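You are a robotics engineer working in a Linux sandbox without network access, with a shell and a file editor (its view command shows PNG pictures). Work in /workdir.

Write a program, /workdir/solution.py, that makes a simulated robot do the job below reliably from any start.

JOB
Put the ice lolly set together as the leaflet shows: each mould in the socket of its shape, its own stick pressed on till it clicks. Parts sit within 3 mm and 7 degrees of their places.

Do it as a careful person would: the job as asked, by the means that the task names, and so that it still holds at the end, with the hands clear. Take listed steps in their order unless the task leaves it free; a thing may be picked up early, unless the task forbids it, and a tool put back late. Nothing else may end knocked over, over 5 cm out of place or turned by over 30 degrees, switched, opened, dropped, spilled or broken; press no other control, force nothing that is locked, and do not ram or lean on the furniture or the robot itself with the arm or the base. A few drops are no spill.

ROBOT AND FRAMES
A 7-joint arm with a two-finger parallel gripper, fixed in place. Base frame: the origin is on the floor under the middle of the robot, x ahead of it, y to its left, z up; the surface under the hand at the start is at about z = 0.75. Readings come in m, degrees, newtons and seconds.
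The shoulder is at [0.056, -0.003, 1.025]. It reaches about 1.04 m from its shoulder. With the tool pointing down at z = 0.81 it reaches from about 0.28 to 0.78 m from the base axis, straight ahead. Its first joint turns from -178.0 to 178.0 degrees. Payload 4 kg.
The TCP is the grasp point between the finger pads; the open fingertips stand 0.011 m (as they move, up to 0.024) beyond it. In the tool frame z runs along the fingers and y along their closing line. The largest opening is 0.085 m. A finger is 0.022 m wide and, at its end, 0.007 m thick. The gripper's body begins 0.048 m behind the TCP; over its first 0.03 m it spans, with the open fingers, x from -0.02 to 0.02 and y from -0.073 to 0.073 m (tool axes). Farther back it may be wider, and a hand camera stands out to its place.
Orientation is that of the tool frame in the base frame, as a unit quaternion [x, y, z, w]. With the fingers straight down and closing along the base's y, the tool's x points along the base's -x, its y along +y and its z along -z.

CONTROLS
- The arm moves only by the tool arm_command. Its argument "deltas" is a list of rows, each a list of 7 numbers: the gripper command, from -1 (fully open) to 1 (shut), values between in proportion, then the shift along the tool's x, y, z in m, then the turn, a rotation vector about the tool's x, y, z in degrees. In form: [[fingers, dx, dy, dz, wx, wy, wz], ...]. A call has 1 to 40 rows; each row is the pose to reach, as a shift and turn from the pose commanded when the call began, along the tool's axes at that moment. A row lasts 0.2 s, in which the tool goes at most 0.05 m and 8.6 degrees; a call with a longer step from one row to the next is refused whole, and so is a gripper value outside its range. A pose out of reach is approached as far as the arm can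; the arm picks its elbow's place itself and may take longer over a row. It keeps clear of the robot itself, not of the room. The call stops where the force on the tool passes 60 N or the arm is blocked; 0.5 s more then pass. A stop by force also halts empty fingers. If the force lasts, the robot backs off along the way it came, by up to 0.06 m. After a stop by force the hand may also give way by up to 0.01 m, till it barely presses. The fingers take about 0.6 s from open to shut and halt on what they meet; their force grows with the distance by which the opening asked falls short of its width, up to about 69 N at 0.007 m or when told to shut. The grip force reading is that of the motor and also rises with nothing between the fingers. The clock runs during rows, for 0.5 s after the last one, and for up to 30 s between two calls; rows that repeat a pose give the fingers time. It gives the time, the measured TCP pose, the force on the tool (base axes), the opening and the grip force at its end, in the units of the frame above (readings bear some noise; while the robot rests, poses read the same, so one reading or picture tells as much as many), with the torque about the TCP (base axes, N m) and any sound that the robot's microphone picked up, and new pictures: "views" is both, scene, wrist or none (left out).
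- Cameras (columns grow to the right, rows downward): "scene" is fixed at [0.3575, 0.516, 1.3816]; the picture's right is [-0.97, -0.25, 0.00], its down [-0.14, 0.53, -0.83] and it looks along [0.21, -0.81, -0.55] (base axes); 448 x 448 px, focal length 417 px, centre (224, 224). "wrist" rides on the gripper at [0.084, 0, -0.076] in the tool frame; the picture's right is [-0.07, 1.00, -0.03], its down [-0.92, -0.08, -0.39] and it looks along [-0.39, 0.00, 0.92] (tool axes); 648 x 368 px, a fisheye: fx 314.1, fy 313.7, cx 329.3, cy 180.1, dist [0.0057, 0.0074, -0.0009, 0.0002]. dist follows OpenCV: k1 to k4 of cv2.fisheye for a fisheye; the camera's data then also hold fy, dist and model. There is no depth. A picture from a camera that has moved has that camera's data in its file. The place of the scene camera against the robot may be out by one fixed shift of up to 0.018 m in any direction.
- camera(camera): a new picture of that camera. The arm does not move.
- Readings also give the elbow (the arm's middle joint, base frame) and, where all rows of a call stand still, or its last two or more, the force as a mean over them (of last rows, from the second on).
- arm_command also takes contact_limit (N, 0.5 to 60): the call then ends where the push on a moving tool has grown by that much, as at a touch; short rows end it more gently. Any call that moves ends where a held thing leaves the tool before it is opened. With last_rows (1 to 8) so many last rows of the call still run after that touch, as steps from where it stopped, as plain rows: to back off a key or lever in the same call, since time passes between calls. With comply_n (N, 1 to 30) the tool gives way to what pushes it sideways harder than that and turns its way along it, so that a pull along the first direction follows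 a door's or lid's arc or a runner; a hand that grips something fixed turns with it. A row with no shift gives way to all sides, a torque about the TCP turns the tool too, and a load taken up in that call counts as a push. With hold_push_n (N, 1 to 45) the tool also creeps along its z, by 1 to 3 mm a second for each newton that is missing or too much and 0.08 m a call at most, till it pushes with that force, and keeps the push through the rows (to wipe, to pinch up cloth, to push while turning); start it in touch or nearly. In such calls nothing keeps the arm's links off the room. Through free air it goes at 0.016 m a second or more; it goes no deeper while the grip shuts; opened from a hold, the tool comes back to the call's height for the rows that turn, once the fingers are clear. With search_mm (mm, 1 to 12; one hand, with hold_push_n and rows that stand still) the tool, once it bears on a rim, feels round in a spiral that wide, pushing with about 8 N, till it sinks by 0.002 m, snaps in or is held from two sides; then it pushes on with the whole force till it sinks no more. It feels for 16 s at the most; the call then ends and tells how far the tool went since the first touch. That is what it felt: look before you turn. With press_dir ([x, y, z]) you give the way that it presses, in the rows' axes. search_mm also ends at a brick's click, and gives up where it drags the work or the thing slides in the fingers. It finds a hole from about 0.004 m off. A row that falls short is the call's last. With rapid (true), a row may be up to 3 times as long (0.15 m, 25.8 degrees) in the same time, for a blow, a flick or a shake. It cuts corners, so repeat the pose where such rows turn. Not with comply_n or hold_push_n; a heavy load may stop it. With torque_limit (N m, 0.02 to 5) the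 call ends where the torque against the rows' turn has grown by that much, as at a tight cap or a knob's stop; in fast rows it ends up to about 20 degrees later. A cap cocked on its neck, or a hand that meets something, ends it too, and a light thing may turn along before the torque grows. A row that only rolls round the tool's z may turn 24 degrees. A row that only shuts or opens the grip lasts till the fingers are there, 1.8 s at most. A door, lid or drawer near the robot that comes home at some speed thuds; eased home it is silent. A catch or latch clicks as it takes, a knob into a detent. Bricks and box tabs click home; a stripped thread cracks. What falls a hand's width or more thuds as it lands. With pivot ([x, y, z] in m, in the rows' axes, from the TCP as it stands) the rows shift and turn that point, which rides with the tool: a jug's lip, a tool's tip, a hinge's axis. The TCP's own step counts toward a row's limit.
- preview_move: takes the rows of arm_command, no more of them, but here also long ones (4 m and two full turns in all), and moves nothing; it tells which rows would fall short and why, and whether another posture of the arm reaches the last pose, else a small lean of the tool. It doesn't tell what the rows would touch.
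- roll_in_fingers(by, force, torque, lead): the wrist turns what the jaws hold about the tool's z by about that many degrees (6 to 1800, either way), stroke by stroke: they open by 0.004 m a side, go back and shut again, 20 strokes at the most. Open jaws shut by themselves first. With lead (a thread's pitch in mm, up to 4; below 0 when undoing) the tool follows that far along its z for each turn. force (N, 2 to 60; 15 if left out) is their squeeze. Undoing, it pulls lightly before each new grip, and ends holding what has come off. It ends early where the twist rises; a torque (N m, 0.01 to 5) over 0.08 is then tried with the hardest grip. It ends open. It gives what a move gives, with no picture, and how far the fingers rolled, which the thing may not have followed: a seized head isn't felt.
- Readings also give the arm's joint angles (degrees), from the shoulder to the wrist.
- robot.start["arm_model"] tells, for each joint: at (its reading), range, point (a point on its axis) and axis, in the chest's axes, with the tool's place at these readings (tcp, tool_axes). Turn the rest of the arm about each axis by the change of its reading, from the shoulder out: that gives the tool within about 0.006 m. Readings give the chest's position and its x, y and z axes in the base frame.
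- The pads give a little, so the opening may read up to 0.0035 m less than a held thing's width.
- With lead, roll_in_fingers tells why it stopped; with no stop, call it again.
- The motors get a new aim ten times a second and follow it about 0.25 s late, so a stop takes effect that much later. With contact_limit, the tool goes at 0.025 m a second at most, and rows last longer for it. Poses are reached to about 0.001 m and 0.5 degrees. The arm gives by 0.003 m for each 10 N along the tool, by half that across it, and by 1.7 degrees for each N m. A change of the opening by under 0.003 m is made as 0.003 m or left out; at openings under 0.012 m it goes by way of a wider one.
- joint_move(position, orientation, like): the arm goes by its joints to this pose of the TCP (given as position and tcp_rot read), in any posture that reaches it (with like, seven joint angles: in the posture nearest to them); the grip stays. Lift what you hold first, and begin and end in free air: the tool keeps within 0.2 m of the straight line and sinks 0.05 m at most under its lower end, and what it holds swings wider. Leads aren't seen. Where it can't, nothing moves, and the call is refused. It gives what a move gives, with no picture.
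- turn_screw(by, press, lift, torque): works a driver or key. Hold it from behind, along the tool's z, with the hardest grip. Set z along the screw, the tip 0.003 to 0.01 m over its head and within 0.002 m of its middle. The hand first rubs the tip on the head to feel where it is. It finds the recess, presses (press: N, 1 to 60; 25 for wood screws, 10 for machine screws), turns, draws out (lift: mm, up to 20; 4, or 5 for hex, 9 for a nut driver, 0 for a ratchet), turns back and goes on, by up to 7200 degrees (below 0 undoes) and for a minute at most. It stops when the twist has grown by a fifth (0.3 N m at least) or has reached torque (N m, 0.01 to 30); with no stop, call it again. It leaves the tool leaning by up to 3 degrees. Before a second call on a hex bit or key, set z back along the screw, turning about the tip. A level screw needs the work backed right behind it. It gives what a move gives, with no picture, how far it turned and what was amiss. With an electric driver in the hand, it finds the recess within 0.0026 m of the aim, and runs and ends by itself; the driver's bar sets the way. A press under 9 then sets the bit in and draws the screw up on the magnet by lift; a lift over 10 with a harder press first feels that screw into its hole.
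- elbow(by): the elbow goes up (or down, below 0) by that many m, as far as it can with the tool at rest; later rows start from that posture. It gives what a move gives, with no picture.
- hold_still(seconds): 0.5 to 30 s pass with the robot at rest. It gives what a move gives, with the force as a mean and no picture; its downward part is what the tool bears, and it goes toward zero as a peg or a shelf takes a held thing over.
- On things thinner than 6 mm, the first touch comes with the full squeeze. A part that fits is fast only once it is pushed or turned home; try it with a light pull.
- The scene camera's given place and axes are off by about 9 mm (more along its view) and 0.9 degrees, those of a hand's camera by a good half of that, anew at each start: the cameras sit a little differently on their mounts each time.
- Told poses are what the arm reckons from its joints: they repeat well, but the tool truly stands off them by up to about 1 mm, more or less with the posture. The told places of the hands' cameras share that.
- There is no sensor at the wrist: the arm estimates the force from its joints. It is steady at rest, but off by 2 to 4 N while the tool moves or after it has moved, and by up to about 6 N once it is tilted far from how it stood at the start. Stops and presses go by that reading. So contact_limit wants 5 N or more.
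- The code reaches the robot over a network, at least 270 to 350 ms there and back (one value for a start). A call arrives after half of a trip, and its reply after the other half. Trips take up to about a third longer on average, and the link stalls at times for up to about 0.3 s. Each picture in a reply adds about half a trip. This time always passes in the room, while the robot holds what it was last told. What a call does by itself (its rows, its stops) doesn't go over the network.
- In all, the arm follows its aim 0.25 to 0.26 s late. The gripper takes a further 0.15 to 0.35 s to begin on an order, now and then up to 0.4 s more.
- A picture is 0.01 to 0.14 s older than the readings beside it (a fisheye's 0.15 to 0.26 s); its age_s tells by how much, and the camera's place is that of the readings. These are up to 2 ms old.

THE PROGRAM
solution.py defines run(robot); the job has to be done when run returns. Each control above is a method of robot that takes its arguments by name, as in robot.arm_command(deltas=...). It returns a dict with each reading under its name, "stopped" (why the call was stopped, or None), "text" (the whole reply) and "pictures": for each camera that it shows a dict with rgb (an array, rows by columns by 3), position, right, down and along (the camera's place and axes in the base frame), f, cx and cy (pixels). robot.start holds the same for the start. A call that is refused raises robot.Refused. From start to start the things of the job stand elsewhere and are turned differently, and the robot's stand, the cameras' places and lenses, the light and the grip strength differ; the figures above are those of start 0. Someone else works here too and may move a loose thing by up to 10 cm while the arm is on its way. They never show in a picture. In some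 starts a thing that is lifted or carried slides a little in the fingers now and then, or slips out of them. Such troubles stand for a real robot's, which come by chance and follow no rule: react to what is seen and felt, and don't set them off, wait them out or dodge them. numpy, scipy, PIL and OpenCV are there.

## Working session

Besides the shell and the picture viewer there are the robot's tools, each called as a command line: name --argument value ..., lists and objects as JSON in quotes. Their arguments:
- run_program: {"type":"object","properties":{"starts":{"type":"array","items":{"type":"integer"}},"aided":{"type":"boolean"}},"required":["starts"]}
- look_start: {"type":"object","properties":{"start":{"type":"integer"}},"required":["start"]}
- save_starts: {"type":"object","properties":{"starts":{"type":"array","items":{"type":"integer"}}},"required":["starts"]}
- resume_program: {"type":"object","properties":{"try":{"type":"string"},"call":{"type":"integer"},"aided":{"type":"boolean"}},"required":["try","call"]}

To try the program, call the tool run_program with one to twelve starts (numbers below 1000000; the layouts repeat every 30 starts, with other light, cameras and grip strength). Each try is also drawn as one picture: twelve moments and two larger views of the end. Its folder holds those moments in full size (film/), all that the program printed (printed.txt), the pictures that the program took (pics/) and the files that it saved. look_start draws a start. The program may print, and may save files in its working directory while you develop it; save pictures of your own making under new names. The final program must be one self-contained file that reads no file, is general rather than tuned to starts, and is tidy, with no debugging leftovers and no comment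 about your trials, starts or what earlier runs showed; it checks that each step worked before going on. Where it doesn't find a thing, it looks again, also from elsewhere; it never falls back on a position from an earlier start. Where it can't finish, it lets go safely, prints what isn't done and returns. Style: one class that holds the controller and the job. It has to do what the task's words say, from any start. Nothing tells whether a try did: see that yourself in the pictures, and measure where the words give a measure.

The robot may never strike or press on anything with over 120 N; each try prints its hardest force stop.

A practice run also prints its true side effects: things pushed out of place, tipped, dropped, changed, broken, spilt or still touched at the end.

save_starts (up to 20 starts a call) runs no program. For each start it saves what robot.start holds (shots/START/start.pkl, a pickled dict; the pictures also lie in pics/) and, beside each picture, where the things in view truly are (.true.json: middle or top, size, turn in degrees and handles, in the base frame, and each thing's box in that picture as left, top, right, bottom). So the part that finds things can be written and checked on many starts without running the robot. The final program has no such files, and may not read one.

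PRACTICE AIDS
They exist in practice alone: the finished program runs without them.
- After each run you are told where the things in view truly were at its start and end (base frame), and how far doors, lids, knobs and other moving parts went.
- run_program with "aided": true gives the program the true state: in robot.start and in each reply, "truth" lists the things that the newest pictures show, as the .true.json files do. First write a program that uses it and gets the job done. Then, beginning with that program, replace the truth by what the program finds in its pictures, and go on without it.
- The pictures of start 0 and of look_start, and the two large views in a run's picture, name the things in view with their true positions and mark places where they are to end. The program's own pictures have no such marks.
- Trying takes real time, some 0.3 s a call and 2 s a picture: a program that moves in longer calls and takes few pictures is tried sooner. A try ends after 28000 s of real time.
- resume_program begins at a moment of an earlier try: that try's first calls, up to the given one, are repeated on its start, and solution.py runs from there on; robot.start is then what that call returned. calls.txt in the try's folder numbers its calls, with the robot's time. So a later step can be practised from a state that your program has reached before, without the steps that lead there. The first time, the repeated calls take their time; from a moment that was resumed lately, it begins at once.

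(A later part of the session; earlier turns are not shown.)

```bash
cd /workdir; cat > tr.py <<'E'
import json,sys
def truth(i):
    T={}
    for c in ('scene','wrist'):
        for t in json.load(open(f'shots/{i}/pics/000_{c}.true.json'))['things']:
            T[t['name']]=t
    return T
if __name__=='__main__':
  for i in sys.argv[1:]:
    for n,t in truth(i).items(): print({k:v for k,v in t.items() if k!='box'})
E
python3 tr.py 27 | cut -c1-200; python3 -c "
from tr import truth
import numpy as np
seen=set()
for i in range(40):
    for n,t in truth(i).items():
        if 'lolly' not in n and 'board' not in n and n not in seen: seen.add(n);print(i,t)
for i in range(30):
    T=truth(i); s=T['lolly stand']; k=s['size'][0]/0.192
    print(i,round(k,3),[ (round((T[f'{n} lolly stick']['centre'][2]-s['foot_top_z'][0])/k*1000,1),T[f'{n} lolly stick']['tilt']) for n in 'round square flat hexagon triangle'.split()])
"; python3 -c "
import pickle,cv2,numpy as np
ims=[]
for i,(x,y) in ((27,(330,330)),(19,(290,330)),(13,(330,370)),(3,(180,210))):
    d=pickle.load(open(f'shots/{i}/start.pkl','rb'))
    im=d['pictures']['scene']['rgb'][:,:,::-1][y-75:y+75,x-75:x+75]
    ims.append(cv2.resize(im,None,fx=3,fy=3,interpolation=cv2.INTER_CUBIC))
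cv2.imwrite('v/a.png',np.hstack(ims))
"
```

```text
{'name': 'lolly stand', 'centre': [0.468, -0.199, 0.763], 'size': [0.187, 0.117, 0.033], 'yaw': -94.0, 'tilt': 0, 'foot_top_z': [0.746, 0.779]}
{'name': 'round lolly mould', 'centre': [0.641, 0.15, 0.808], 'size': [0.035, 0.035, 0.083], 'yaw': -114.0, 'tilt': 0, 'foot_top_z': [0.767, 0.85]}
{'name': 'square lolly mould', 'centre': [0.72, 0.083, 0.808], 'size': [0.031, 0.031, 0.083], 'yaw': -134.0, 'tilt': 0, 'foot_top_z': [0.767, 0.85]}
{'name': 'flat lolly mould', 'centre': [0.542, 0.047, 0.808], 'size': [0.045, 0.025, 0.083], 'yaw': -16.0, 'tilt': 0, 'foot_top_z': [0.767, 0.85]}
{'name': 'hexagon lolly mould', 'centre': [0.543, 0.146, 0.808], 'size': [0.036, 0.033, 0.083], 'yaw': 64.0, 'tilt': 0, 'foot_top_z': [0.767, 0.85]}
{'name': 'triangle lolly mould', 'centre': [0.636, 0.052, 0.808], 'size': [0.036, 0.031, 0.083], 'yaw': -32.0, 'tilt': 0, 'foot_top_z': [0.767, 0.85]}
{'name': 'round lolly stick', 'centre': [0.595, -0.514, 0.813], 'size': [0.043, 0.043, 0.094], 'yaw': 107.0, 'tilt': 0, 'foot_top_z': [0.767, 0.86]}
{'name': 'square lolly stick', 'centre': [0.471, -0.546, 0.818], 'size': [0.039, 0.039, 0.094], 'yaw': 147.0, 'tilt': 2, 'foot_top_z': [0.771, 0.866]}
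{'name': 'flat lolly stick', 'centre': [0.57, -0.438, 0.818], 'size': [0.053, 0.033, 0.094], 'yaw': -57.0, 'tilt': 0, 'foot_top_z': [0.771, 0.865]}
{'name': 'hexagon lolly stick', 'centre': [0.641, -0.445, 0.813], 'size': [0.043, 0.041, 0.094], 'yaw': -81.0, 'tilt': 0, 'foot_top_z': [0.767, 0.86]}
{'name': 'triangle lolly stick', 'centre': [0.482, -0.423, 0.818], 'size': [0.042, 0.037, 0.094], 'yaw': -167.0, 'tilt': 2, 'foot_top_z': [0.77, 0.866]}
{'name': 'mould board', 'centre': [0.614, 0.127, 0.761], 'size': [0.273, 0.302, 0.03], 'yaw': -82.0, 'tilt': 0, 'foot_top_z': [0.746, 0.776]}
{'name': 'kitchen scale tare button', 'centre': [0.388, 0.32, 0.765], 'handles': [[0.388, 0.32, 0.767]], 'moves': 'slides', 'axis': [0.0, 0.0, -1.0], 'now': -0.0, 'shut_open': [0.0, 0.002]}
{'name': 'large lid', 'centre': [0.912, 0.053, 0.812], 'size': [0.121, 0.121, 0.01], 'yaw': -107.0, 'tilt': 0, 'foot_top_z': [0.807, 0.816]}
{'name': 'large printed tub', 'centre': [0.912, 0.053, 0.78], 'size': [0.115, 0.115, 0.068], 'yaw': -107.0, 'tilt': 0, 'foot_top_z': [0.746, 0.814]}
{'name': 'lolly leaflet', 'centre': [0.857, -0.25, 0.879], 'size': [0.42, 0.193, 0.265], 'yaw': -98.0, 'tilt': 0, 'foot_top_z': [0.746, 1.011]}
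0 {'name': 'washing-up liquid', 'centre': [0.304, -0.308, 0.846], 'size': [0.072, 0.115, 0.191], 'yaw': -86.0, 'tilt': 0, 'foot_top_z': [0.75, 0.941], 'box': [354, 99, 460, 212]}
1 {'name': 'porridge oats box', 'centre': [0.241, -0.723, 0.856], 'size': [0.137, 0.077, 0.204], 'yaw': -31.0, 'tilt': 0, 'foot_top_z': [0.754, 0.958], 'box': [-57, -48, 115, 182]}
3 {'name': 'kitchen scale', 'centre': [0.379, 0.573, 0.755], 'size': [0.17, 0.22, 0.018], 'yaw': -124.0, 'tilt': 0, 'foot_top_z': [0.746, 0.764], 'box': [423, -24, 617, 207]}
3 {'name': 'kitchen scale tare button', 'centre': [0.277, 0.575, 0.765], 'handles': [[0.277, 0.575, 0.767]], 'moves': 'slides', 'axis': [0.0, 0.0, -1.0], 'now': -0.0, 'shut_open': [0.0, 0.002], 'box': [546, 18, 563, 38]}
3 {'name': 'spray bottle', 'centre': [0.629, 0.599, 0.881], 'size': [0.111, 0.058, 0.27], 'yaw': 109.0, 'tilt': 0, 'foot_top_z': [0.746, 1.016], 'box': [444, 236, 606, 454]}
3 {'name': 'clear hopper', 'centre': [0.372, -0.05, 0.793], 'size': [0.055, 0.055, 0.094], 'yaw': -147.0, 'tilt': 0, 'foot_top_z': [0.746, 0.84], 'box': [2, 54, 89, 134]}
5 {'name': 'kitchen roll', 'centre': [0.309, -0.287, 0.859], 'size': [0.112, 0.112, 0.23], 'yaw': 161.0, 'tilt': 0, 'foot_top_z': [0.744, 0.974], 'box': [17, -102, 250, 99]}
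27 {'name': 'large lid', 'centre': [0.912, 0.053, 0.812], 'size': [0.121, 0.121, 0.01], 'yaw': -107.0, 'tilt': 0, 'foot_top_z': [0.807, 0.816], 'box': [326, 372, 416, 423]}
27 {'name': 'large printed tub', 'centre': [0.912, 0.053, 0.78], 'size': [0.115, 0.115, 0.068], 'yaw': -107.0, 'tilt': 0, 'foot_top_z': [0.746, 0.814], 'box': [331, 344, 410, 391]}
0 0.958 [(74.1, 0), (73.0, 7), (74.1, 0), (73.0, 7), (74.1, 0)]
1 0.932 [(74.0, 0), (74.0, 0), (74.0, 0), (74.0, 0), (74.0, 0)]
2 1.062 [(74.4, 0), (74.4, 1), (74.4, 0), (74.4, 0), (74.4, 0)]
3 0.938 [(69.3, 0), (74.7, 0), (74.7, 0), (69.3, 0), (74.7, 0)]
4 0.964 [(73.7, 5), (73.7, 0), (73.7, 0), (73.7, 0), (73.7, 0)]
5 0.948 [(72.8, 4), (73.8, 0), (72.8, 6), (73.8, 0), (72.8, 6)]
6 0.927 [(74.4, 0), (74.4, 0), (74.4, 0), (74.4, 0), (74.4, 0)]
7 1.057 [(73.8, 0), (73.8, 0), (73.8, 0), (73.8, 0), (73.8, 0)]
8 1.062 [(74.4, 0), (74.4, 0), (73.4, 6), (74.4, 0), (74.4, 0)]
9 0.99 [(73.8, 0), (73.8, 0), (68.7, 0), (73.8, 0), (73.8, 3)]
10 0.964 [(73.7, 5), (74.7, 0), (74.7, 0), (74.7, 0), (74.7, 0)]
11 0.964 [(74.7, 0), (74.7, 0), (74.7, 0), (73.7, 7), (74.7, 0)]
12 1.078 [(73.3, 6), (74.2, 0), (74.2, 0), (74.2, 0), (74.2, 0)]
13 0.943 [(74.3, 0), (74.3, 2), (74.3, 0), (74.3, 0), (73.2, 3)]
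14 1.047 [(74.5, 0), (74.5, 0), (74.5, 0), (73.6, 3), (74.5, 0)]
15 1.078 [(73.3, 4), (74.2, 0), (74.2, 0), (74.2, 0), (74.2, 0)]
16 1.073 [(73.6, 0), (73.6, 0), (73.6, 0), (73.6, 0), (73.6, 1)]
17 1.026 [(73.1, 5), (74.1, 0), (74.1, 0), (74.1, 0), (74.1, 0)]
18 1.031 [(73.7, 0), (73.7, 0), (73.7, 0), (73.7, 0), (73.7, 6)]
19 0.99 [(73.8, 0), (73.8, 0), (73.8, 0), (73.8, 0), (68.7, 0)]
20 1.073 [(73.6, 4), (73.6, 4), (74.6, 0), (73.6, 3), (74.6, 0)]
21 1.005 [(73.6, 0), (73.6, 0), (73.6, 0), (73.6, 0), (73.6, 0)]
22 1.057 [(73.8, 0), (73.8, 0), (73.8, 0), (73.8, 2), (73.8, 0)]
23 0.995 [(74.4, 0), (69.4, 0), (74.4, 0), (74.4, 0), (74.4, 0)]
24 0.958 [(74.1, 0), (74.1, 1), (74.1, 0), (74.1, 0), (74.1, 0)]
25 1.047 [(73.6, 0), (73.6, 0), (73.6, 0), (73.6, 0), (73.6, 0)]
26 0.953 [(74.5, 0), (74.5, 4), (74.5, 0), (74.5, 0), (74.5, 0)]
27 0.974 [(68.8, 0), (73.9, 2), (73.9, 0), (68.8, 0), (73.9, 2)]
28 1.005 [(73.6, 0), (73.6, 0), (73.6, 0), (73.6, 0), (73.6, 0)]
29 1.073 [(74.6, 0), (74.6, 0), (74.6, 0), (73.6, 5), (74.6, 0)]
```

View /workdir/v/a.png

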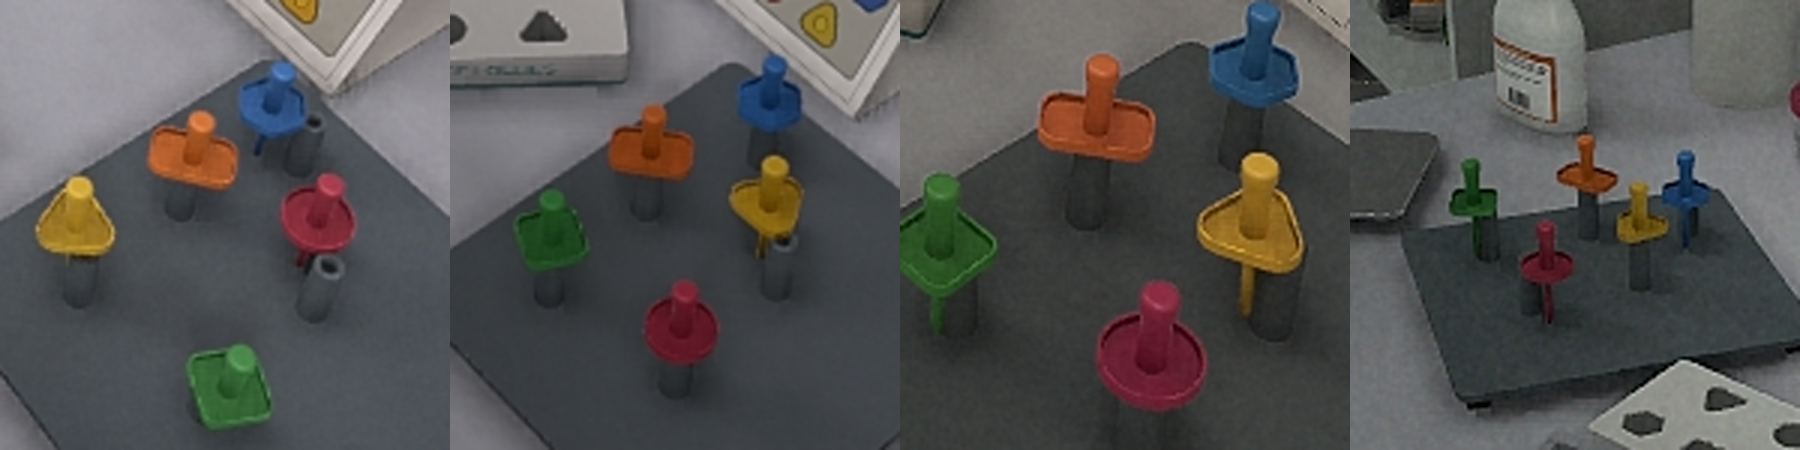

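```bash
cd /workdir; cat > solution.py <<'E'
import numpy as np, pickle, os, sys
from scipy.spatial.transform import Rotation as Rot, Slerp
def down(yaw, tilt=0):
    return (Rot.from_euler('z',yaw,degrees=True)*Rot.from_euler('y',180-tilt,degrees=True)).as_matrix()
class C:
    def __init__(s,robot):
        s.r=robot; s.last=robot.start; s.g=-1; s.log=[]
    def pose(s): return np.array(s.last['position']),Rot.from_quat(s.last['tcp_rot']).as_matrix()
    def move(s,p,R,**kw):
        p0,R0=s.pose()
        d=R0.T@(np.array(p)-p0); w=Rot.from_matrix(R0.T@R).as_rotvec(degrees=True)
        n=int(max(np.linalg.norm(d)/0.04,np.linalg.norm(w)/8))+1
        rows=[[s.g,*(d*k/n),*(w*k/n)] for k in range(1,n+1)]
        rows+=[rows[-1]]*2
        s.last=s.r.arm_command(deltas=[[float(x) for x in r] for r in rows],**kw)
        p1,R1=s.pose()
        print('move err',((p1-p)*1000).round(1),Rot.from_matrix(R1.T@R).as_rotvec(degrees=True).round(2),s.last['stopped'],s.last['joint angles'])
    def snap(s,tag):
        r=s.r.camera(camera='wrist'); r['tag']=tag; s.log.append(r)
def run(robot):
    print(os.getcwd(), os.path.exists('/workdir/tr.py'), [m for m in dir(robot) if m[0]!='_'])
    c=C(robot)
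    T={t['name']:t for t in robot.start['truth']}
    st=np.array(T['lolly stand']['centre'])
    p,R=c.pose()
    c.move([p[0],p[1],1.1],R)
    print(c.last['text'])
    c.move([0.5,st[1],1.1],down(0)); c.snap('high')
    print(c.log[-1].keys(), c.log[-1]['text'])
    print(robot.preview_move(deltas=[[-1,-0.4,0,0,0,0,0]]))
    c.move([0.70,st[1],0.98],down(0,62)); c.snap('leaflet')
    c.move([0.55,st[1],1.0],down(0))
    for yaw,h in ((0,0.12),(80,0.12),(0,0.06),(-80,0.12),(0,0.2)):
        c.move(st+[0,0,0.016+h],down(yaw)); c.snap('stand')
    for k in ('mould','stick'):
        for n in 'square flat hexagon triangle round'.split():
            t=T[f'{n} lolly {k}']; q=np.array(t['centre']); q[2]=t['foot_top_z'][1]
            yaw=np.degrees(np.arctan2(q[1],q[0]-0.06))
            R=down(yaw,15)
            c.move(q-R[:,2]*0.05,R); c.snap(f'{n} {k}')
        p,R=c.pose(); c.move([0.55,st[1],1.0],down(0))
    pickle.dump(c.log,open('log.pkl','wb'))
E
```

```text
(no output)
```

run_program --starts '[0]' --aided true

```text
start 0: the program ran to its end; ended at 61 s after 39 calls; force stops 0; side effects: none; picture: runs/004_start0/film.png
truly, at the start (base frame, m): lolly stand middle [0.621, -0.172, 0.767], turned 95.0 degrees; round lolly mould middle [0.523, -0.54, 0.811], turned 76.0 degrees; square lolly mould middle [0.428, -0.502, 0.811], turned -128.0 degrees; flat lolly mould middle [0.583, -0.413, 0.811], turned -175.0 degrees; hexagon lolly mould middle [0.613, -0.505, 0.811], turned 23.0 degrees; triangle lolly mould middle [0.497, -0.447, 0.811], turned 167.0 degrees; round lolly stick middle [0.72, 0.112, 0.821], turned 88.0 degrees; square lolly stick middle [0.538, 0.032, 0.82], turned 94.0 degrees; flat lolly stick middle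 [0.64, 0.009, 0.821], turned 128.0 degrees; hexagon lolly stick middle [0.715, 0.02, 0.82], turned 152.0 degrees; triangle lolly stick middle [0.624, 0.105, 0.821], turned 68.0 degrees; washing-up liquid middle [0.304, -0.308, 0.846], turned -86.0 degrees; mould board middle [0.54, -0.51, 0.765], turned 117.0 degrees
truly, at the end (base frame, m): lolly stand middle [0.621, -0.172, 0.767], turned 95.0 degrees; round lolly mould middle [0.523, -0.54, 0.811], turned 76.0 degrees; square lolly mould middle [0.428, -0.502, 0.811], turned -128.0 degrees; flat lolly mould middle [0.583, -0.413, 0.811], turned -175.0 degrees; hexagon lolly mould middle [0.613, -0.505, 0.811], turned 23.0 degrees; triangle lolly mould middle [0.497, -0.447, 0.811], turned 167.0 degrees; round lolly stick middle [0.72, 0.112, 0.821], turned 88.0 degrees; square lolly stick middle [0.538, 0.032, 0.82], turned 94.0 degrees; flat lolly stick middle [0.64, 0.009, 0.821], turned 128.0 degrees; hexagon lolly stick middle [0.715, 0.02, 0.82], turned 152.0 degrees; triangle lolly stick middle [0.624, 0.105, 0.821], turned 68.0 degrees; washing-up liquid middle [0.304, -0.308, 0.846], turned -86.0 degrees; stick board middle [0.652, 0.085, 0.785], turned 88.0 degrees; lolly leaflet middle [0.888, -0.24, 0.883], turned -100.0 degrees; mould board middle [0.54, -0.51, 0.765], turned 117.0 degrees
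truly, parts that move: kitchen scale tare button slides from 0 (shut) to 2 (open) mm: -0 at the start, -0 to -0 on the way, -0 at the end
.0, 'tilt': 0, 'foot_top_z': [0.775, 0.867]}, {'name': 'hexagon lolly stick', 'centre': [0.715, 0.02, 0.82], 'size': [0.042, 0.04, 0.092], 'yaw': 152.0, 'tilt': 7, 'foot_top_z': [0.772, 0.869]}, {'name': 'triangle lolly stick', 'centre': [0.624, 0.105, 0.821], 'size': [0.042, 0.036, 0.092], 'yaw': 68.0, 'tilt': 0, 'foot_top_z': [0.775, 0.867]}, {'name': 'washing-up liquid', 'centre': [0.304, -0.308, 0.846], 'size': [0.072, 0.115, 0.191], 'yaw': -86.0, 'tilt': 0, 'foot_top_z': [0.75, 0.941]}, {'name': 'stick board', 'centre': [0.652, 0.085, 0.785], 'size': [0.269, 0.298, 0.07], 'yaw': 88.0, 'tilt': 0, 'foot_top_z': [0.75, 0.82]}], 'pictures': {}}
move err [ 0.  -0.7 -0.2] [-0.06  0.1  -0.1 ] None [-62.9, 48.7, -59.8, 111.3, -21.3, -22.4, -118.4]
move err [-0.1 -0.3  0.5] [-0.11 -0.11 -0.34] None [-12.5, 30.7, 11.9, 73.8, -6.1, 76.2, -156.0]
move err [ 0.3  0.7 -0.7] [ 0.   -0.11  0.23] None [-11.3, 44.4, 11.8, 67.2, -8.7, 69.3, -156.9]
move err [0.2 0.4 0.5] [-0.01 -0.16  0.02] None [-21.6, 44.7, -9.2, 66.7, 7.1, 69.0, -87.6]
move err [-0.4  0.   0.4] [ 0.11 -0.11  0.11] None [-11.8, 48.0, 10.8, 71.6, -9.2, 61.3, -156.5]
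move err [  0.    0.4 -19.2] [ 0.41 -0.05 25.33] None [13.8, 78.7, 105.5, 70.8, -84.4, 108.1, -175.4]
move err [ 0.1 -0.4 -0.3] [ 0.   -0.11  0.23] None [11.5, 59.3, 85.5, 59.5, -61.0, 101.7, -129.9]
move err [-0.6  0.6  0.6] [-0.07  0.12  0.01] None [-15.9, 64.3, 88.1, 84.4, -75.2, 80.3, -132.8]
move err [ 0.5  0.3 -0.6] [-0.11 -0.14 -0.31] None [-5.4, 66.3, 85.8, 73.2, -75.6, 81.5, -139.9]
move err [-0.  -0.1  0.7] [ 0.12 -0.12  0.18] None [-21.1, 70.3, 82.8, 47.2, -77.3, 84.9, -153.9]
move err [ 0.4 -0.5 -0.2] [0.14 0.04 0.31] None [-8.4, 64.1, 87.1, 83.4, -74.8, 80.0, -133.2]
move err [-0.6 -0.1  0. ] [-0.09  0.23 -0.  ] None [-21.8, 68.5, 84.7, 61.3, -77.1, 83.0, -146.0]
move err [0.9 0.  0.4] [ 0.11 -0.   -0.34] None [17.9, 54.5, 90.9, 75.0, -55.6, 99.4, -120.1]
move err [-0.3 -0.5 -0.2] [-0.03  0.06  0.1 ] None [55.4, 56.9, 98.2, 111.9, -69.9, 77.7, -116.7]
move err [ 0.4  0.5 -0.1] [ 0.05 -0.07  0.38] None [42.9, 62.0, 91.7, 92.1, -73.5, 81.1, -128.2]
move err [ 0.  -0.4 -0.4] [-0.17 -0.18 -0.46] None [35.7, 65.3, 88.3, 74.6, -75.3, 83.6, -139.1]
move err [ 0.  -0.4  0.3] [-0.02  0.23 -0.01] None [53.2, 61.5, 92.1, 93.9, -73.5, 80.7, -127.4]
move err [-0.4  0.9 -0.3] [ 0.05 -0.01  0.31] None [42.0, 65.6, 86.9, 71.4, -75.4, 83.4, -140.1]
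move err [-0.9 -0.5  0.2] [ 0.11 -0.   -0.11] None [18.1, 54.9, 91.7, 75.4, -56.1, 99.8, -119.2]
```

```bash
cd /workdir; ls runs/004_start0 runs/004_start0/*/ | head -80; cut -c1-400 runs/004_start0/printed.txt | head -50; head -8 runs/004_start0/calls.txt | cut -c1-200
```

```text
runs/004_start0:
calls.txt
film
film.png
log.pkl
pics
printed.txt
solution.py

runs/004_start0/film/:
00_0s.png
01_5s.png
02_12s.png
03_18s.png
04_26s.png
05_32s.png
06_37s.png
07_43s.png
08_48s.png
09_55s.png
10_61s.png
11_61s.png

runs/004_start0/pics/:
000_scene.json
000_scene.png
000_wrist.json
000_wrist.png
003_wrist.json
003_wrist.png
007_wrist.json
007_wrist.png
011_wrist.json
011_wrist.png
014_wrist.json
014_wrist.png
016_wrist.json
016_wrist.png
019_wrist.json
019_wrist.png
021_wrist.json
021_wrist.png
024_wrist.json
024_wrist.png
026_wrist.json
026_wrist.png
029_wrist.json
029_wrist.png
031_wrist.json
031_wrist.png
033_wrist.json
033_wrist.png
038_wrist.json
038_wrist.png
040_wrist.json
040_wrist.png
042_wrist.json
042_wrist.png
045_wrist.json
045_wrist.png
047_wrist.json
047_wrist.png
/workdir/runs/004_start0 True ['Refused', 'start']
move err [-0.6 -0.1  0.1] [0. 0. 0.] None [-51.5, 19.4, 7.1, 72.9, -2.3, 87.8, -121.7]
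clock: 1.7
position: [0.3145, -0.3769, 1.1001]
tcp_rot: [-0.001, 1.0, 0.0, 0.0]
ft_force: [-0.4, -1.3, 0.4]
mean force: [-0.28, -0.88, 1.36]
ft_torque: [0.32, -0.05, -0.15]
gripper_width: 0.0853
gripper_force: 0.0
joint angles: [-51.5, 19.4, 7.1, 72.9, -2.3, 87.8, -121.7]
elbow: [0.143, -0.113, 1.4209]
joints allow a turn about the tool's z of: [60.0, -340.0]
chest position: [-0.0002, 0.0, 1.0248]
chest axes: [[1.0, 0.0, 0.0], [0.0, 1.0, 0.0], [0.0, 0.0, 1.0]]
move err [ 0.7  0.  -0.2] [ 0.   -0.    0.11] None [-22.3, 22.2, -1.4, 68.7, 0.5, 89.1, -158.9]
dict_keys(['stopped', 'text', 'taken', 'truth', 'pictures', 'tag']) taken
{'stopped': None, 'text': 'would fall short: row 1 (row 1: joint 6 at its end (1 is at the shoulder); short by 0.239 m and 0.0 degrees; no clear posture reaches the last pose from here)', 'would fall short': 'row 1 (row 1: joint 6 at its end (1 is at the shoulder); short by 0.239 m and 0.0 degrees; no clear posture reaches the last pose from here)', 'truth': [{'name': 'lolly stand', 'centre': [0.6
move err [ 0.  -0.7 -0.2] [-0.06  0.1  -0.1 ] None [-62.9, 48.7, -59.8, 111.3, -21.3, -22.4, -118.4]
move err [-0.1 -0.3  0.5] [-0.11 -0.11 -0.34] None [-12.5, 30.7, 11.9, 73.8, -6.1, 76.2, -156.0]
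move err [ 0.3  0.7 -0.7] [ 0.   -0.11  0.23] None [-11.3, 44.4, 11.8, 67.2, -8.7, 69.3, -156.9]
move err [0.2 0.4 0.5] [-0.01 -0.16  0.02] None [-21.6, 44.7, -9.2, 66.7, 7.1, 69.0, -87.6]
move err [-0.4  0.   0.4] [ 0.11 -0.11  0.11] None [-11.8, 48.0, 10.8, 71.6, -9.2, 61.3, -156.5]
move err [  0.    0.4 -19.2] [ 0.41 -0.05 25.33] None [13.8, 78.7, 105.5, 70.8, -84.4, 108.1, -175.4]
move err [ 0.1 -0.4 -0.3] [ 0.   -0.11  0.23] None [11.5, 59.3, 85.5, 59.5, -61.0, 101.7, -129.9]
move err [-0.6  0.6  0.6] [-0.07  0.12  0.01] None [-15.9, 64.3, 88.1, 84.4, -75.2, 80.3, -132.8]
move err [ 0.5  0.3 -0.6] [-0.11 -0.14 -0.31] None [-5.4, 66.3, 85.8, 73.2, -75.6, 81.5, -139.9]
move err [-0.  -0.1  0.7] [ 0.12 -0.12  0.18] None [-21.1, 70.3, 82.8, 47.2, -77.3, 84.9, -153.9]
move err [ 0.4 -0.5 -0.2] [0.14 0.04 0.31] None [-8.4, 64.1, 87.1, 83.4, -74.8, 80.0, -133.2]
move err [-0.6 -0.1  0. ] [-0.09  0.23 -0.  ] None [-21.8, 68.5, 84.7, 61.3, -77.1, 83.0, -146.0]
move err [0.9 0.  0.4] [ 0.11 -0.   -0.34] None [17.9, 54.5, 90.9, 75.0, -55.6, 99.4, -120.1]
move err [-0.3 -0.5 -0.2] [-0.03  0.06  0.1 ] None [55.4, 56.9, 98.2, 111.9, -69.9, 77.7, -116.7]
move err [ 0.4  0.5 -0.1] [ 0.05 -0.07  0.38] None [42.9, 62.0, 91.7, 92.1, -73.5, 81.1, -128.2]
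move err [ 0.  -0.4 -0.4] [-0.17 -0.18 -0.46] None [35.7, 65.3, 88.3, 74.6, -75.3, 83.6, -139.1]
move err [ 0.  -0.4  0.3] [-0.02  0.23 -0.01] None [53.2, 61.5, 92.1, 93.9, -73.5, 80.7, -127.4]
move err [-0.4  0.9 -0.3] [ 0.05 -0.01  0.31] None [42.0, 65.6, 86.9, 71.4, -75.4, 83.4, -140.1]
move err [-0.9 -0.5  0.2] [ 0.11 -0.   -0.11] None [18.1, 54.9, 91.7, 75.4, -56.1, 99.8, -119.2]
1 1.7 s arm_command
2 4.3 s arm_command
3 4.7 s camera
4 5.1 s preview_move
5 8.5 s arm_command
6 8.9 s camera
7 12.3 s arm_command
8 14.3 s arm_command
```

```bash
cd /workdir; python3 -c "
import pickle,cv2,numpy as np
L=pickle.load(open('runs/004_start0/log.pkl','rb'))
ims=[r['pictures']['wrist']['rgb'][:,:,::-1] for r in L]
cv2.imwrite('v/a.png',cv2.resize(ims[1][::-1,::-1],None,fx=2.5,fy=2.5,interpolation=cv2.INTER_CUBIC))
cv2.imwrite('v/b.png',np.vstack([np.hstack([ims[0],ims[2],ims[3]]),np.hstack([ims[4],ims[7],ims[12]])]))
cr=[cv2.resize(im[130:330,250:410],None,fx=2.3,fy=2.3,interpolation=cv2.INTER_CUBIC) for im in ims[7:]]
cv2.imwrite('v/c.png',np.vstack([np.hstack(cr[:5]),np.hstack(cr[5:])]))
"
```

```text
(no output)
```

View /workdir/v/a.png

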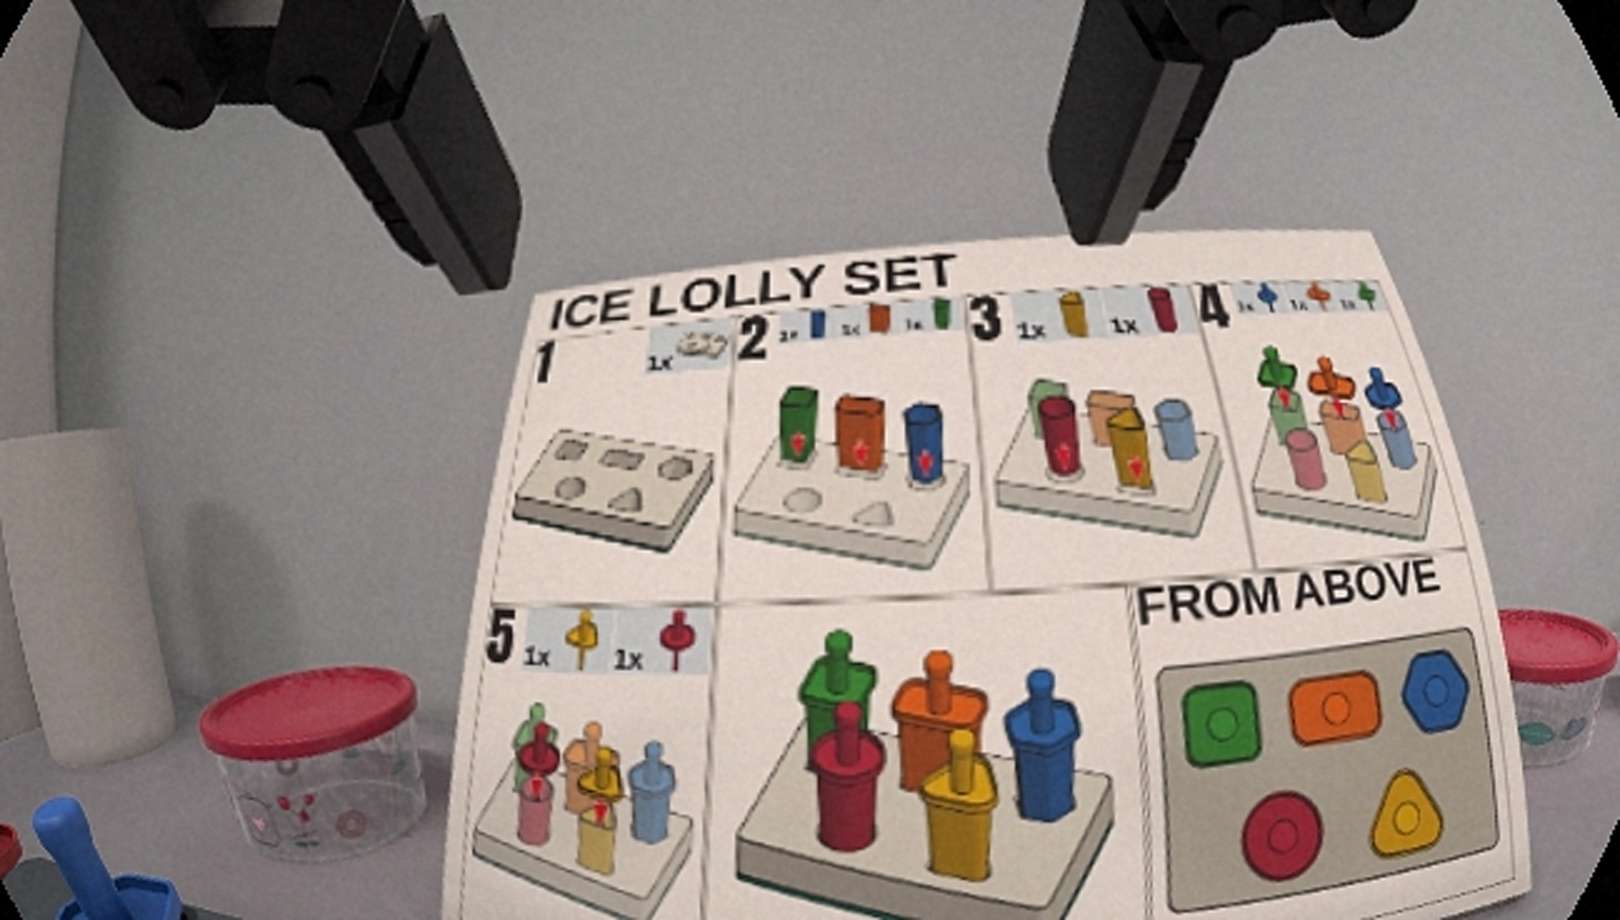

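View /workdir/v/b.png

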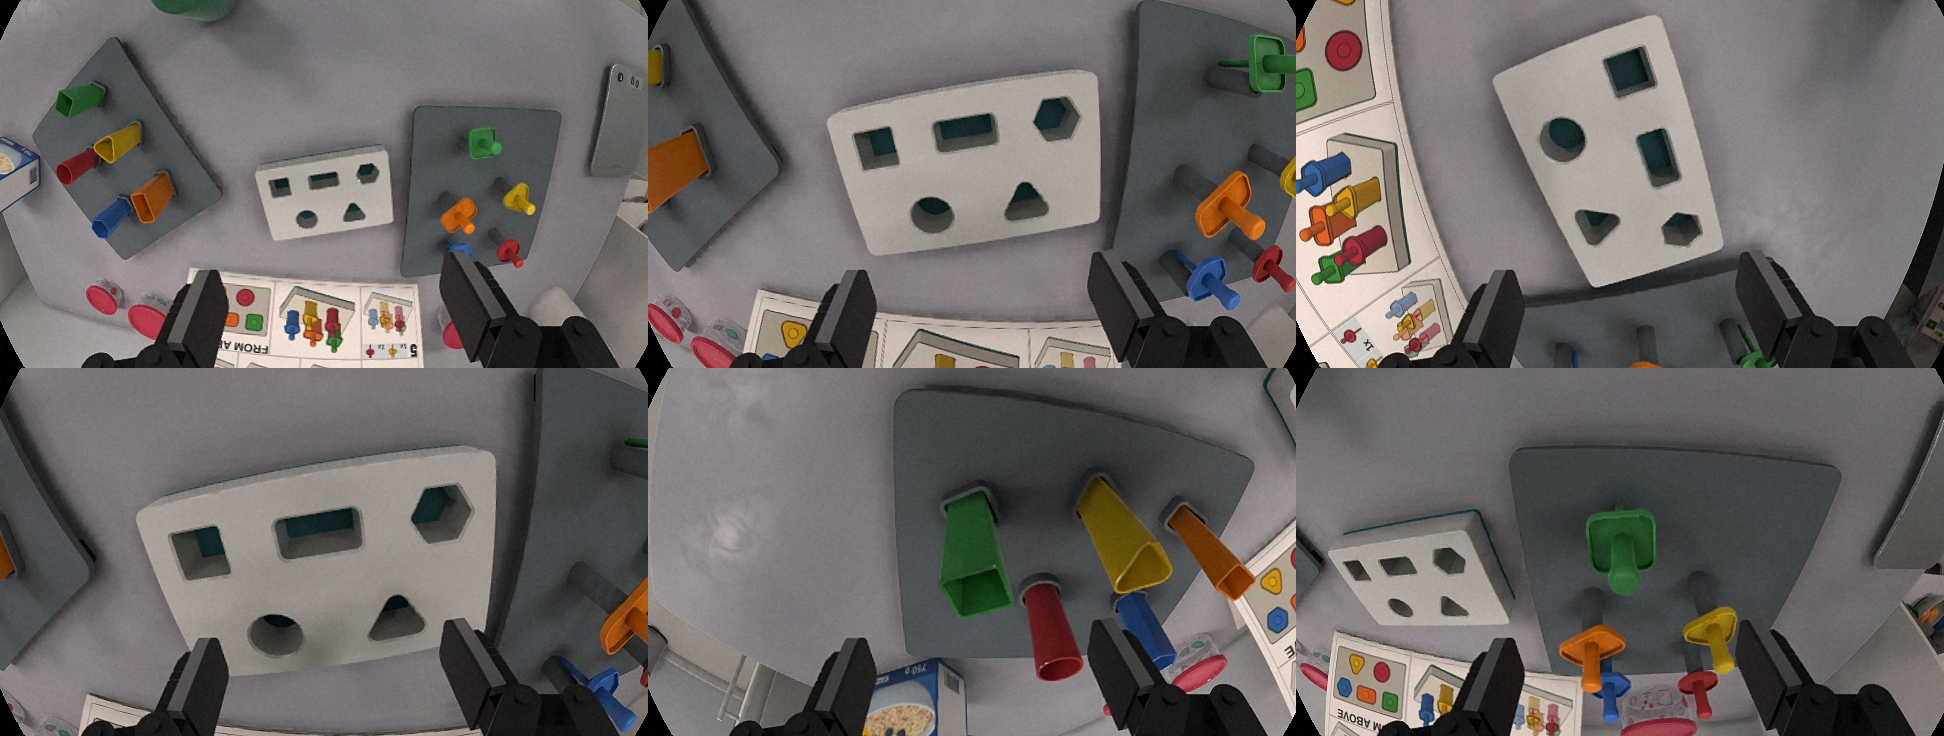

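View /workdir/v/c.png

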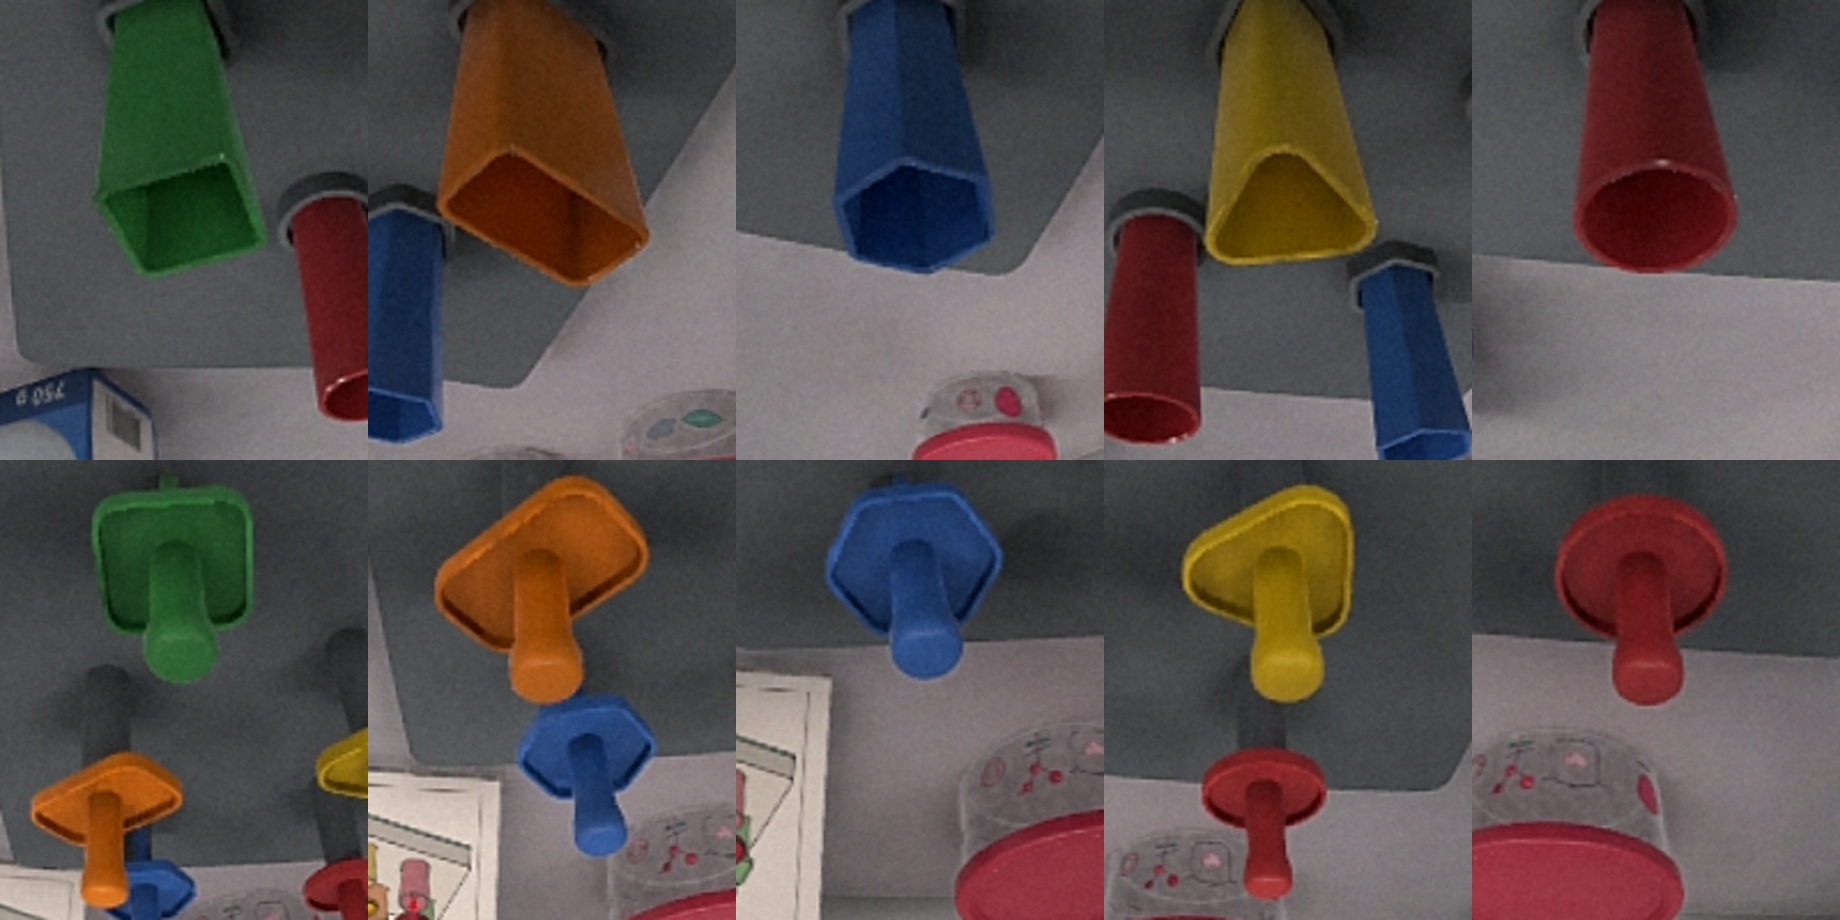

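```bash
cd /workdir; cat > explore_lib.py <<'E'
import numpy as np, pickle, os, sys
from scipy.spatial.transform import Rotation as Rot, Slerp
def down(yaw, tilt=0):
    return (Rot.from_euler('z',yaw,degrees=True)*Rot.from_euler('y',180-tilt,degrees=True)).as_matrix()
class C:
    def __init__(s,robot):
        s.r=robot; s.last=robot.start; s.g=-1; s.log=[]
    def pose(s): return np.array(s.last['position']),Rot.from_quat(s.last['tcp_rot']).as_matrix()
    def move(s,p,R,**kw):
        p0,R0=s.pose()
        d=R0.T@(np.array(p)-p0); w=Rot.from_matrix(R0.T@R).as_rotvec(degrees=True)
        n=int(max(np.linalg.norm(d)/0.04,np.linalg.norm(w)/8))+1
        rows=[[s.g,*(d*k/n),*(w*k/n)] for k in range(1,n+1)]
        rows+=[rows[-1]]*2
        s.last=s.r.arm_command(deltas=[[float(x) for x in r] for r in rows],**kw)
        p1,R1=s.pose()
        if np.linalg.norm(p1-p)>0.002 or s.last['stopped']: print('move err',((p1-p)*1000).round(1),Rot.from_matrix(R1.T@R).as_rotvec(degrees=True).round(2),s.last['stopped'],s.last['joint angles'])
    def snap(s,tag,cam='wrist'):
        r=s.r.camera(camera=cam); r['tag']=tag; r['state']={k:v for k,v in s.last.items() if k!='pictures'}; s.log.append(r)
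E
cat > solution.py <<'E'
import sys; sys.path.insert(0,'/workdir')
from explore_lib import *
def run(robot):
    c=C(robot)
    T={t['name']:t for t in robot.start['truth']}
    st=np.array(T['lolly stand']['centre']); st[2]=T['lolly stand']['foot_top_z'][1]
    p,R=c.pose()
    c.move([p[0],p[1],1.1],R)
    rad=lambda q: np.degrees(np.arctan2(q[1],q[0]-0.06))
    c.move([0.5,st[1],1.1],down(rad(st))); c.snap('high')
    for yaw,tilt,h in ((0,0,0.14),(0,15,0.07),(0,-15,0.07),(90,0,0.12),(90,-20,0.08),(180,-10,0.1),(180,-20,0.05),(260,0,0.12),(130,0,0.14),(45,0,0.14)):
        R=down(rad(st)+yaw,tilt)
        c.move(st-R[:,2]*h-R[:,0]*(0.122-h)*0.42,R); c.snap('stand')
    for k in ('mould','stick'):
        for n in 'square flat hexagon triangle round'.split():
            t=T[f'{n} lolly {k}']; q=np.array(t['centre']); q[2]=t['foot_top_z'][1]
            for yaw,tilt,h,b in ((0,25,0.04,0.015),(80,0,0.04,0.02),(150,-25,0.035,0.04)):
                R=down(rad(q)+yaw,tilt)
                c.move(q-R[:,2]*h-R[:,0]*b+[0,0,0.02 if yaw==150 else 0],R); c.snap(f'{n} {k}')
        p,R=c.pose(); c.move([0.55,st[1],1.0],down(rad(st)+20))
    for g in (-0.5,0,0.3,0.6,1):
        c.g=g; c.move(*c.pose()); c.move(*c.pose()); c.snap('fingers'); print(g,c.last['gripper_width'],c.last['gripper_force'])
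    pickle.dump(c.log,open('log.pkl','wb'))
E
python3 -c "
import pickle,cv2,numpy as np
ims=[]
for i in (0,6,9,2,30,36,39,32):
    d=pickle.load(open(f'shots/{i}/start.pkl','rb'))
    im=d['pictures']['scene']['rgb'][:,:,::-1].copy()
    cv2.putText(im,str(i),(5,20),0,0.7,(0,255,255),2)
    ims.append(cv2.resize(im,(340,340),interpolation=cv2.INTER_AREA))
cv2.imwrite('v/a.png',np.vstack([np.hstack(ims[k:k+4]) for k in (0,4)]))
"
```

```text
(no output)
```

run_program --starts '[1,15]' --aided true

```text
start 1: the program ran to its end; ended at 194 s after 100 calls; force stops 0; side effects: none; picture: runs/005_start1/film.png
truly, at the start (base frame, m): lolly stand middle [0.494, -0.188, 0.77], turned -124.0 degrees; round lolly mould middle [0.547, 0.123, 0.813], turned 122.0 degrees; square lolly mould middle [0.68, 0.003, 0.813], turned -64.0 degrees; flat lolly mould middle [0.511, 0.036, 0.813], turned 146.0 degrees; hexagon lolly mould middle [0.635, 0.091, 0.813], turned -5.0 degrees; triangle lolly mould middle [0.595, 0.007, 0.813], turned -41.0 degrees; round lolly stick middle [0.45, -0.494, 0.823], turned -97.0 degrees; square lolly stick middle [0.448, -0.4, 0.823], turned -122.0 degrees; flat lolly stick middle [0.537, -0.402, 0.823], turned -57.0 degrees; hexagon lolly stick middle [0.618, -0.431, 0.823], turned -82.0 degrees; triangle lolly stick middle [0.544, -0.496, 0.823], turned -117.0 degrees; stick board middle [0.518, -0.474, 0.788], turned -97.0 degrees; porridge oats box middle [0.241, -0.723, 0.856], turned -31.0 degrees
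truly, at the end (base frame, m): lolly stand middle [0.494, -0.188, 0.77], turned -124.0 degrees; round lolly mould middle [0.547, 0.123, 0.813], turned 122.0 degrees; square lolly mould middle [0.68, 0.003, 0.813], turned -64.0 degrees; flat lolly mould middle [0.511, 0.036, 0.813], turned 146.0 degrees; hexagon lolly mould middle [0.635, 0.091, 0.813], turned -5.0 degrees; triangle lolly mould middle [0.595, 0.007, 0.813], turned -41.0 degrees; round lolly stick middle [0.45, -0.494, 0.823], turned -97.0 degrees; square lolly stick middle [0.448, -0.4, 0.823], turned -122.0 degrees; flat lolly stick middle [0.537, -0.402, 0.823], turned -57.0 degrees; hexagon lolly stick middle [0.618, -0.431, 0.823], turned -82.0 degrees; triangle lolly stick middle [0.544, -0.496, 0.823], turned -117.0 degrees; lolly leaflet middle [0.855, -0.249, 0.887], turned -94.0 degrees; mould board middle [0.603, 0.08, 0.768], turned -104.0 degrees; stick board middle [0.518, -0.474, 0.788], turned -97.0 degrees
truly, parts that move: kitchen scale tare button slides from 0 (shut) to 2 (open) mm: -0 at the start, -0 to -0 on the way, -0 at the end
-0.5 0.064 0.1
0 0.042 0.2
0.3 0.03 0.0
0.6 0.0172 0.1
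1 0.0 37.9

start 15: the program ran to its end; ended at 194 s after 100 calls; force stops 0; side effects: none; picture: runs/005_start15/film.png
truly, at the start (base frame, m): lolly stand middle [0.558, -0.216, 0.778], turned 167.0 degrees; round lolly mould middle [0.698, 0.109, 0.828], turned -14.0 degrees; square lolly mould middle [0.736, 0.001, 0.828], turned 87.0 degrees; flat lolly mould middle [0.547, 0.066, 0.828], turned 138.0 degrees; hexagon lolly mould middle [0.603, 0.16, 0.828], turned 122.0 degrees; triangle lolly mould middle [0.639, 0.018, 0.828], turned -62.0 degrees; round lolly stick middle [0.416, -0.533, 0.839], turned -80.0 degrees; square lolly stick middle [0.474, -0.422, 0.84], turned -148.0 degrees; flat lolly stick middle [0.565, -0.469, 0.84], turned -83.0 degrees; hexagon lolly stick middle [0.635, -0.54, 0.84], turned -108.0 degrees; triangle lolly stick middle [0.525, -0.572, 0.84], turned -143.0 degrees
truly, at the end (base frame, m): lolly stand middle [0.558, -0.216, 0.778], turned 167.0 degrees; round lolly mould middle [0.698, 0.109, 0.828], turned -14.0 degrees; square lolly mould middle [0.736, 0.001, 0.828], turned 87.0 degrees; flat lolly mould middle [0.547, 0.066, 0.828], turned 138.0 degrees; hexagon lolly mould middle [0.603, 0.16, 0.828], turned 122.0 degrees; triangle lolly mould middle [0.639, 0.018, 0.828], turned -62.0 degrees; round lolly stick middle [0.416, -0.533, 0.839], turned -80.0 degrees; square lolly stick middle [0.474, -0.422, 0.84], turned -148.0 degrees; flat lolly stick middle [0.565, -0.469, 0.84], turned -83.0 degrees; hexagon lolly stick middle [0.635, -0.54, 0.84], turned -108.0 degrees; triangle lolly stick middle [0.525, -0.572, 0.84], turned -143.0 degrees; lolly leaflet middle [0.882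, -0.303, 0.892], turned -104.0 degrees; stick board middle [0.509, -0.536, 0.799], turned -123.0 degrees; mould board middle [0.66, 0.101, 0.776], turned -112.0 degrees
truly, parts that move: kitchen scale tare button slides from 0 (shut) to 2 (open) mm: -0 at the start, -0 to -0 on the way, -0 at the end
move err [-12.4  -5.4   0.6] [-10.64  12.15 -46.46] None [-43.8, 72.5, 35.3, 2.2, -39.5, 90.7, -145.6]
move err [-5.9 -1.1 -0.8] [ -4.8    5.18 -20.81] None [-49.5, 71.9, 70.8, 2.3, -73.4, 101.0, -120.7]
-0.5 0.064 0.1
0 0.042 0.0
0.3 0.03 0.0
0.6 0.0173 0.1
1 0.0 46.8
```

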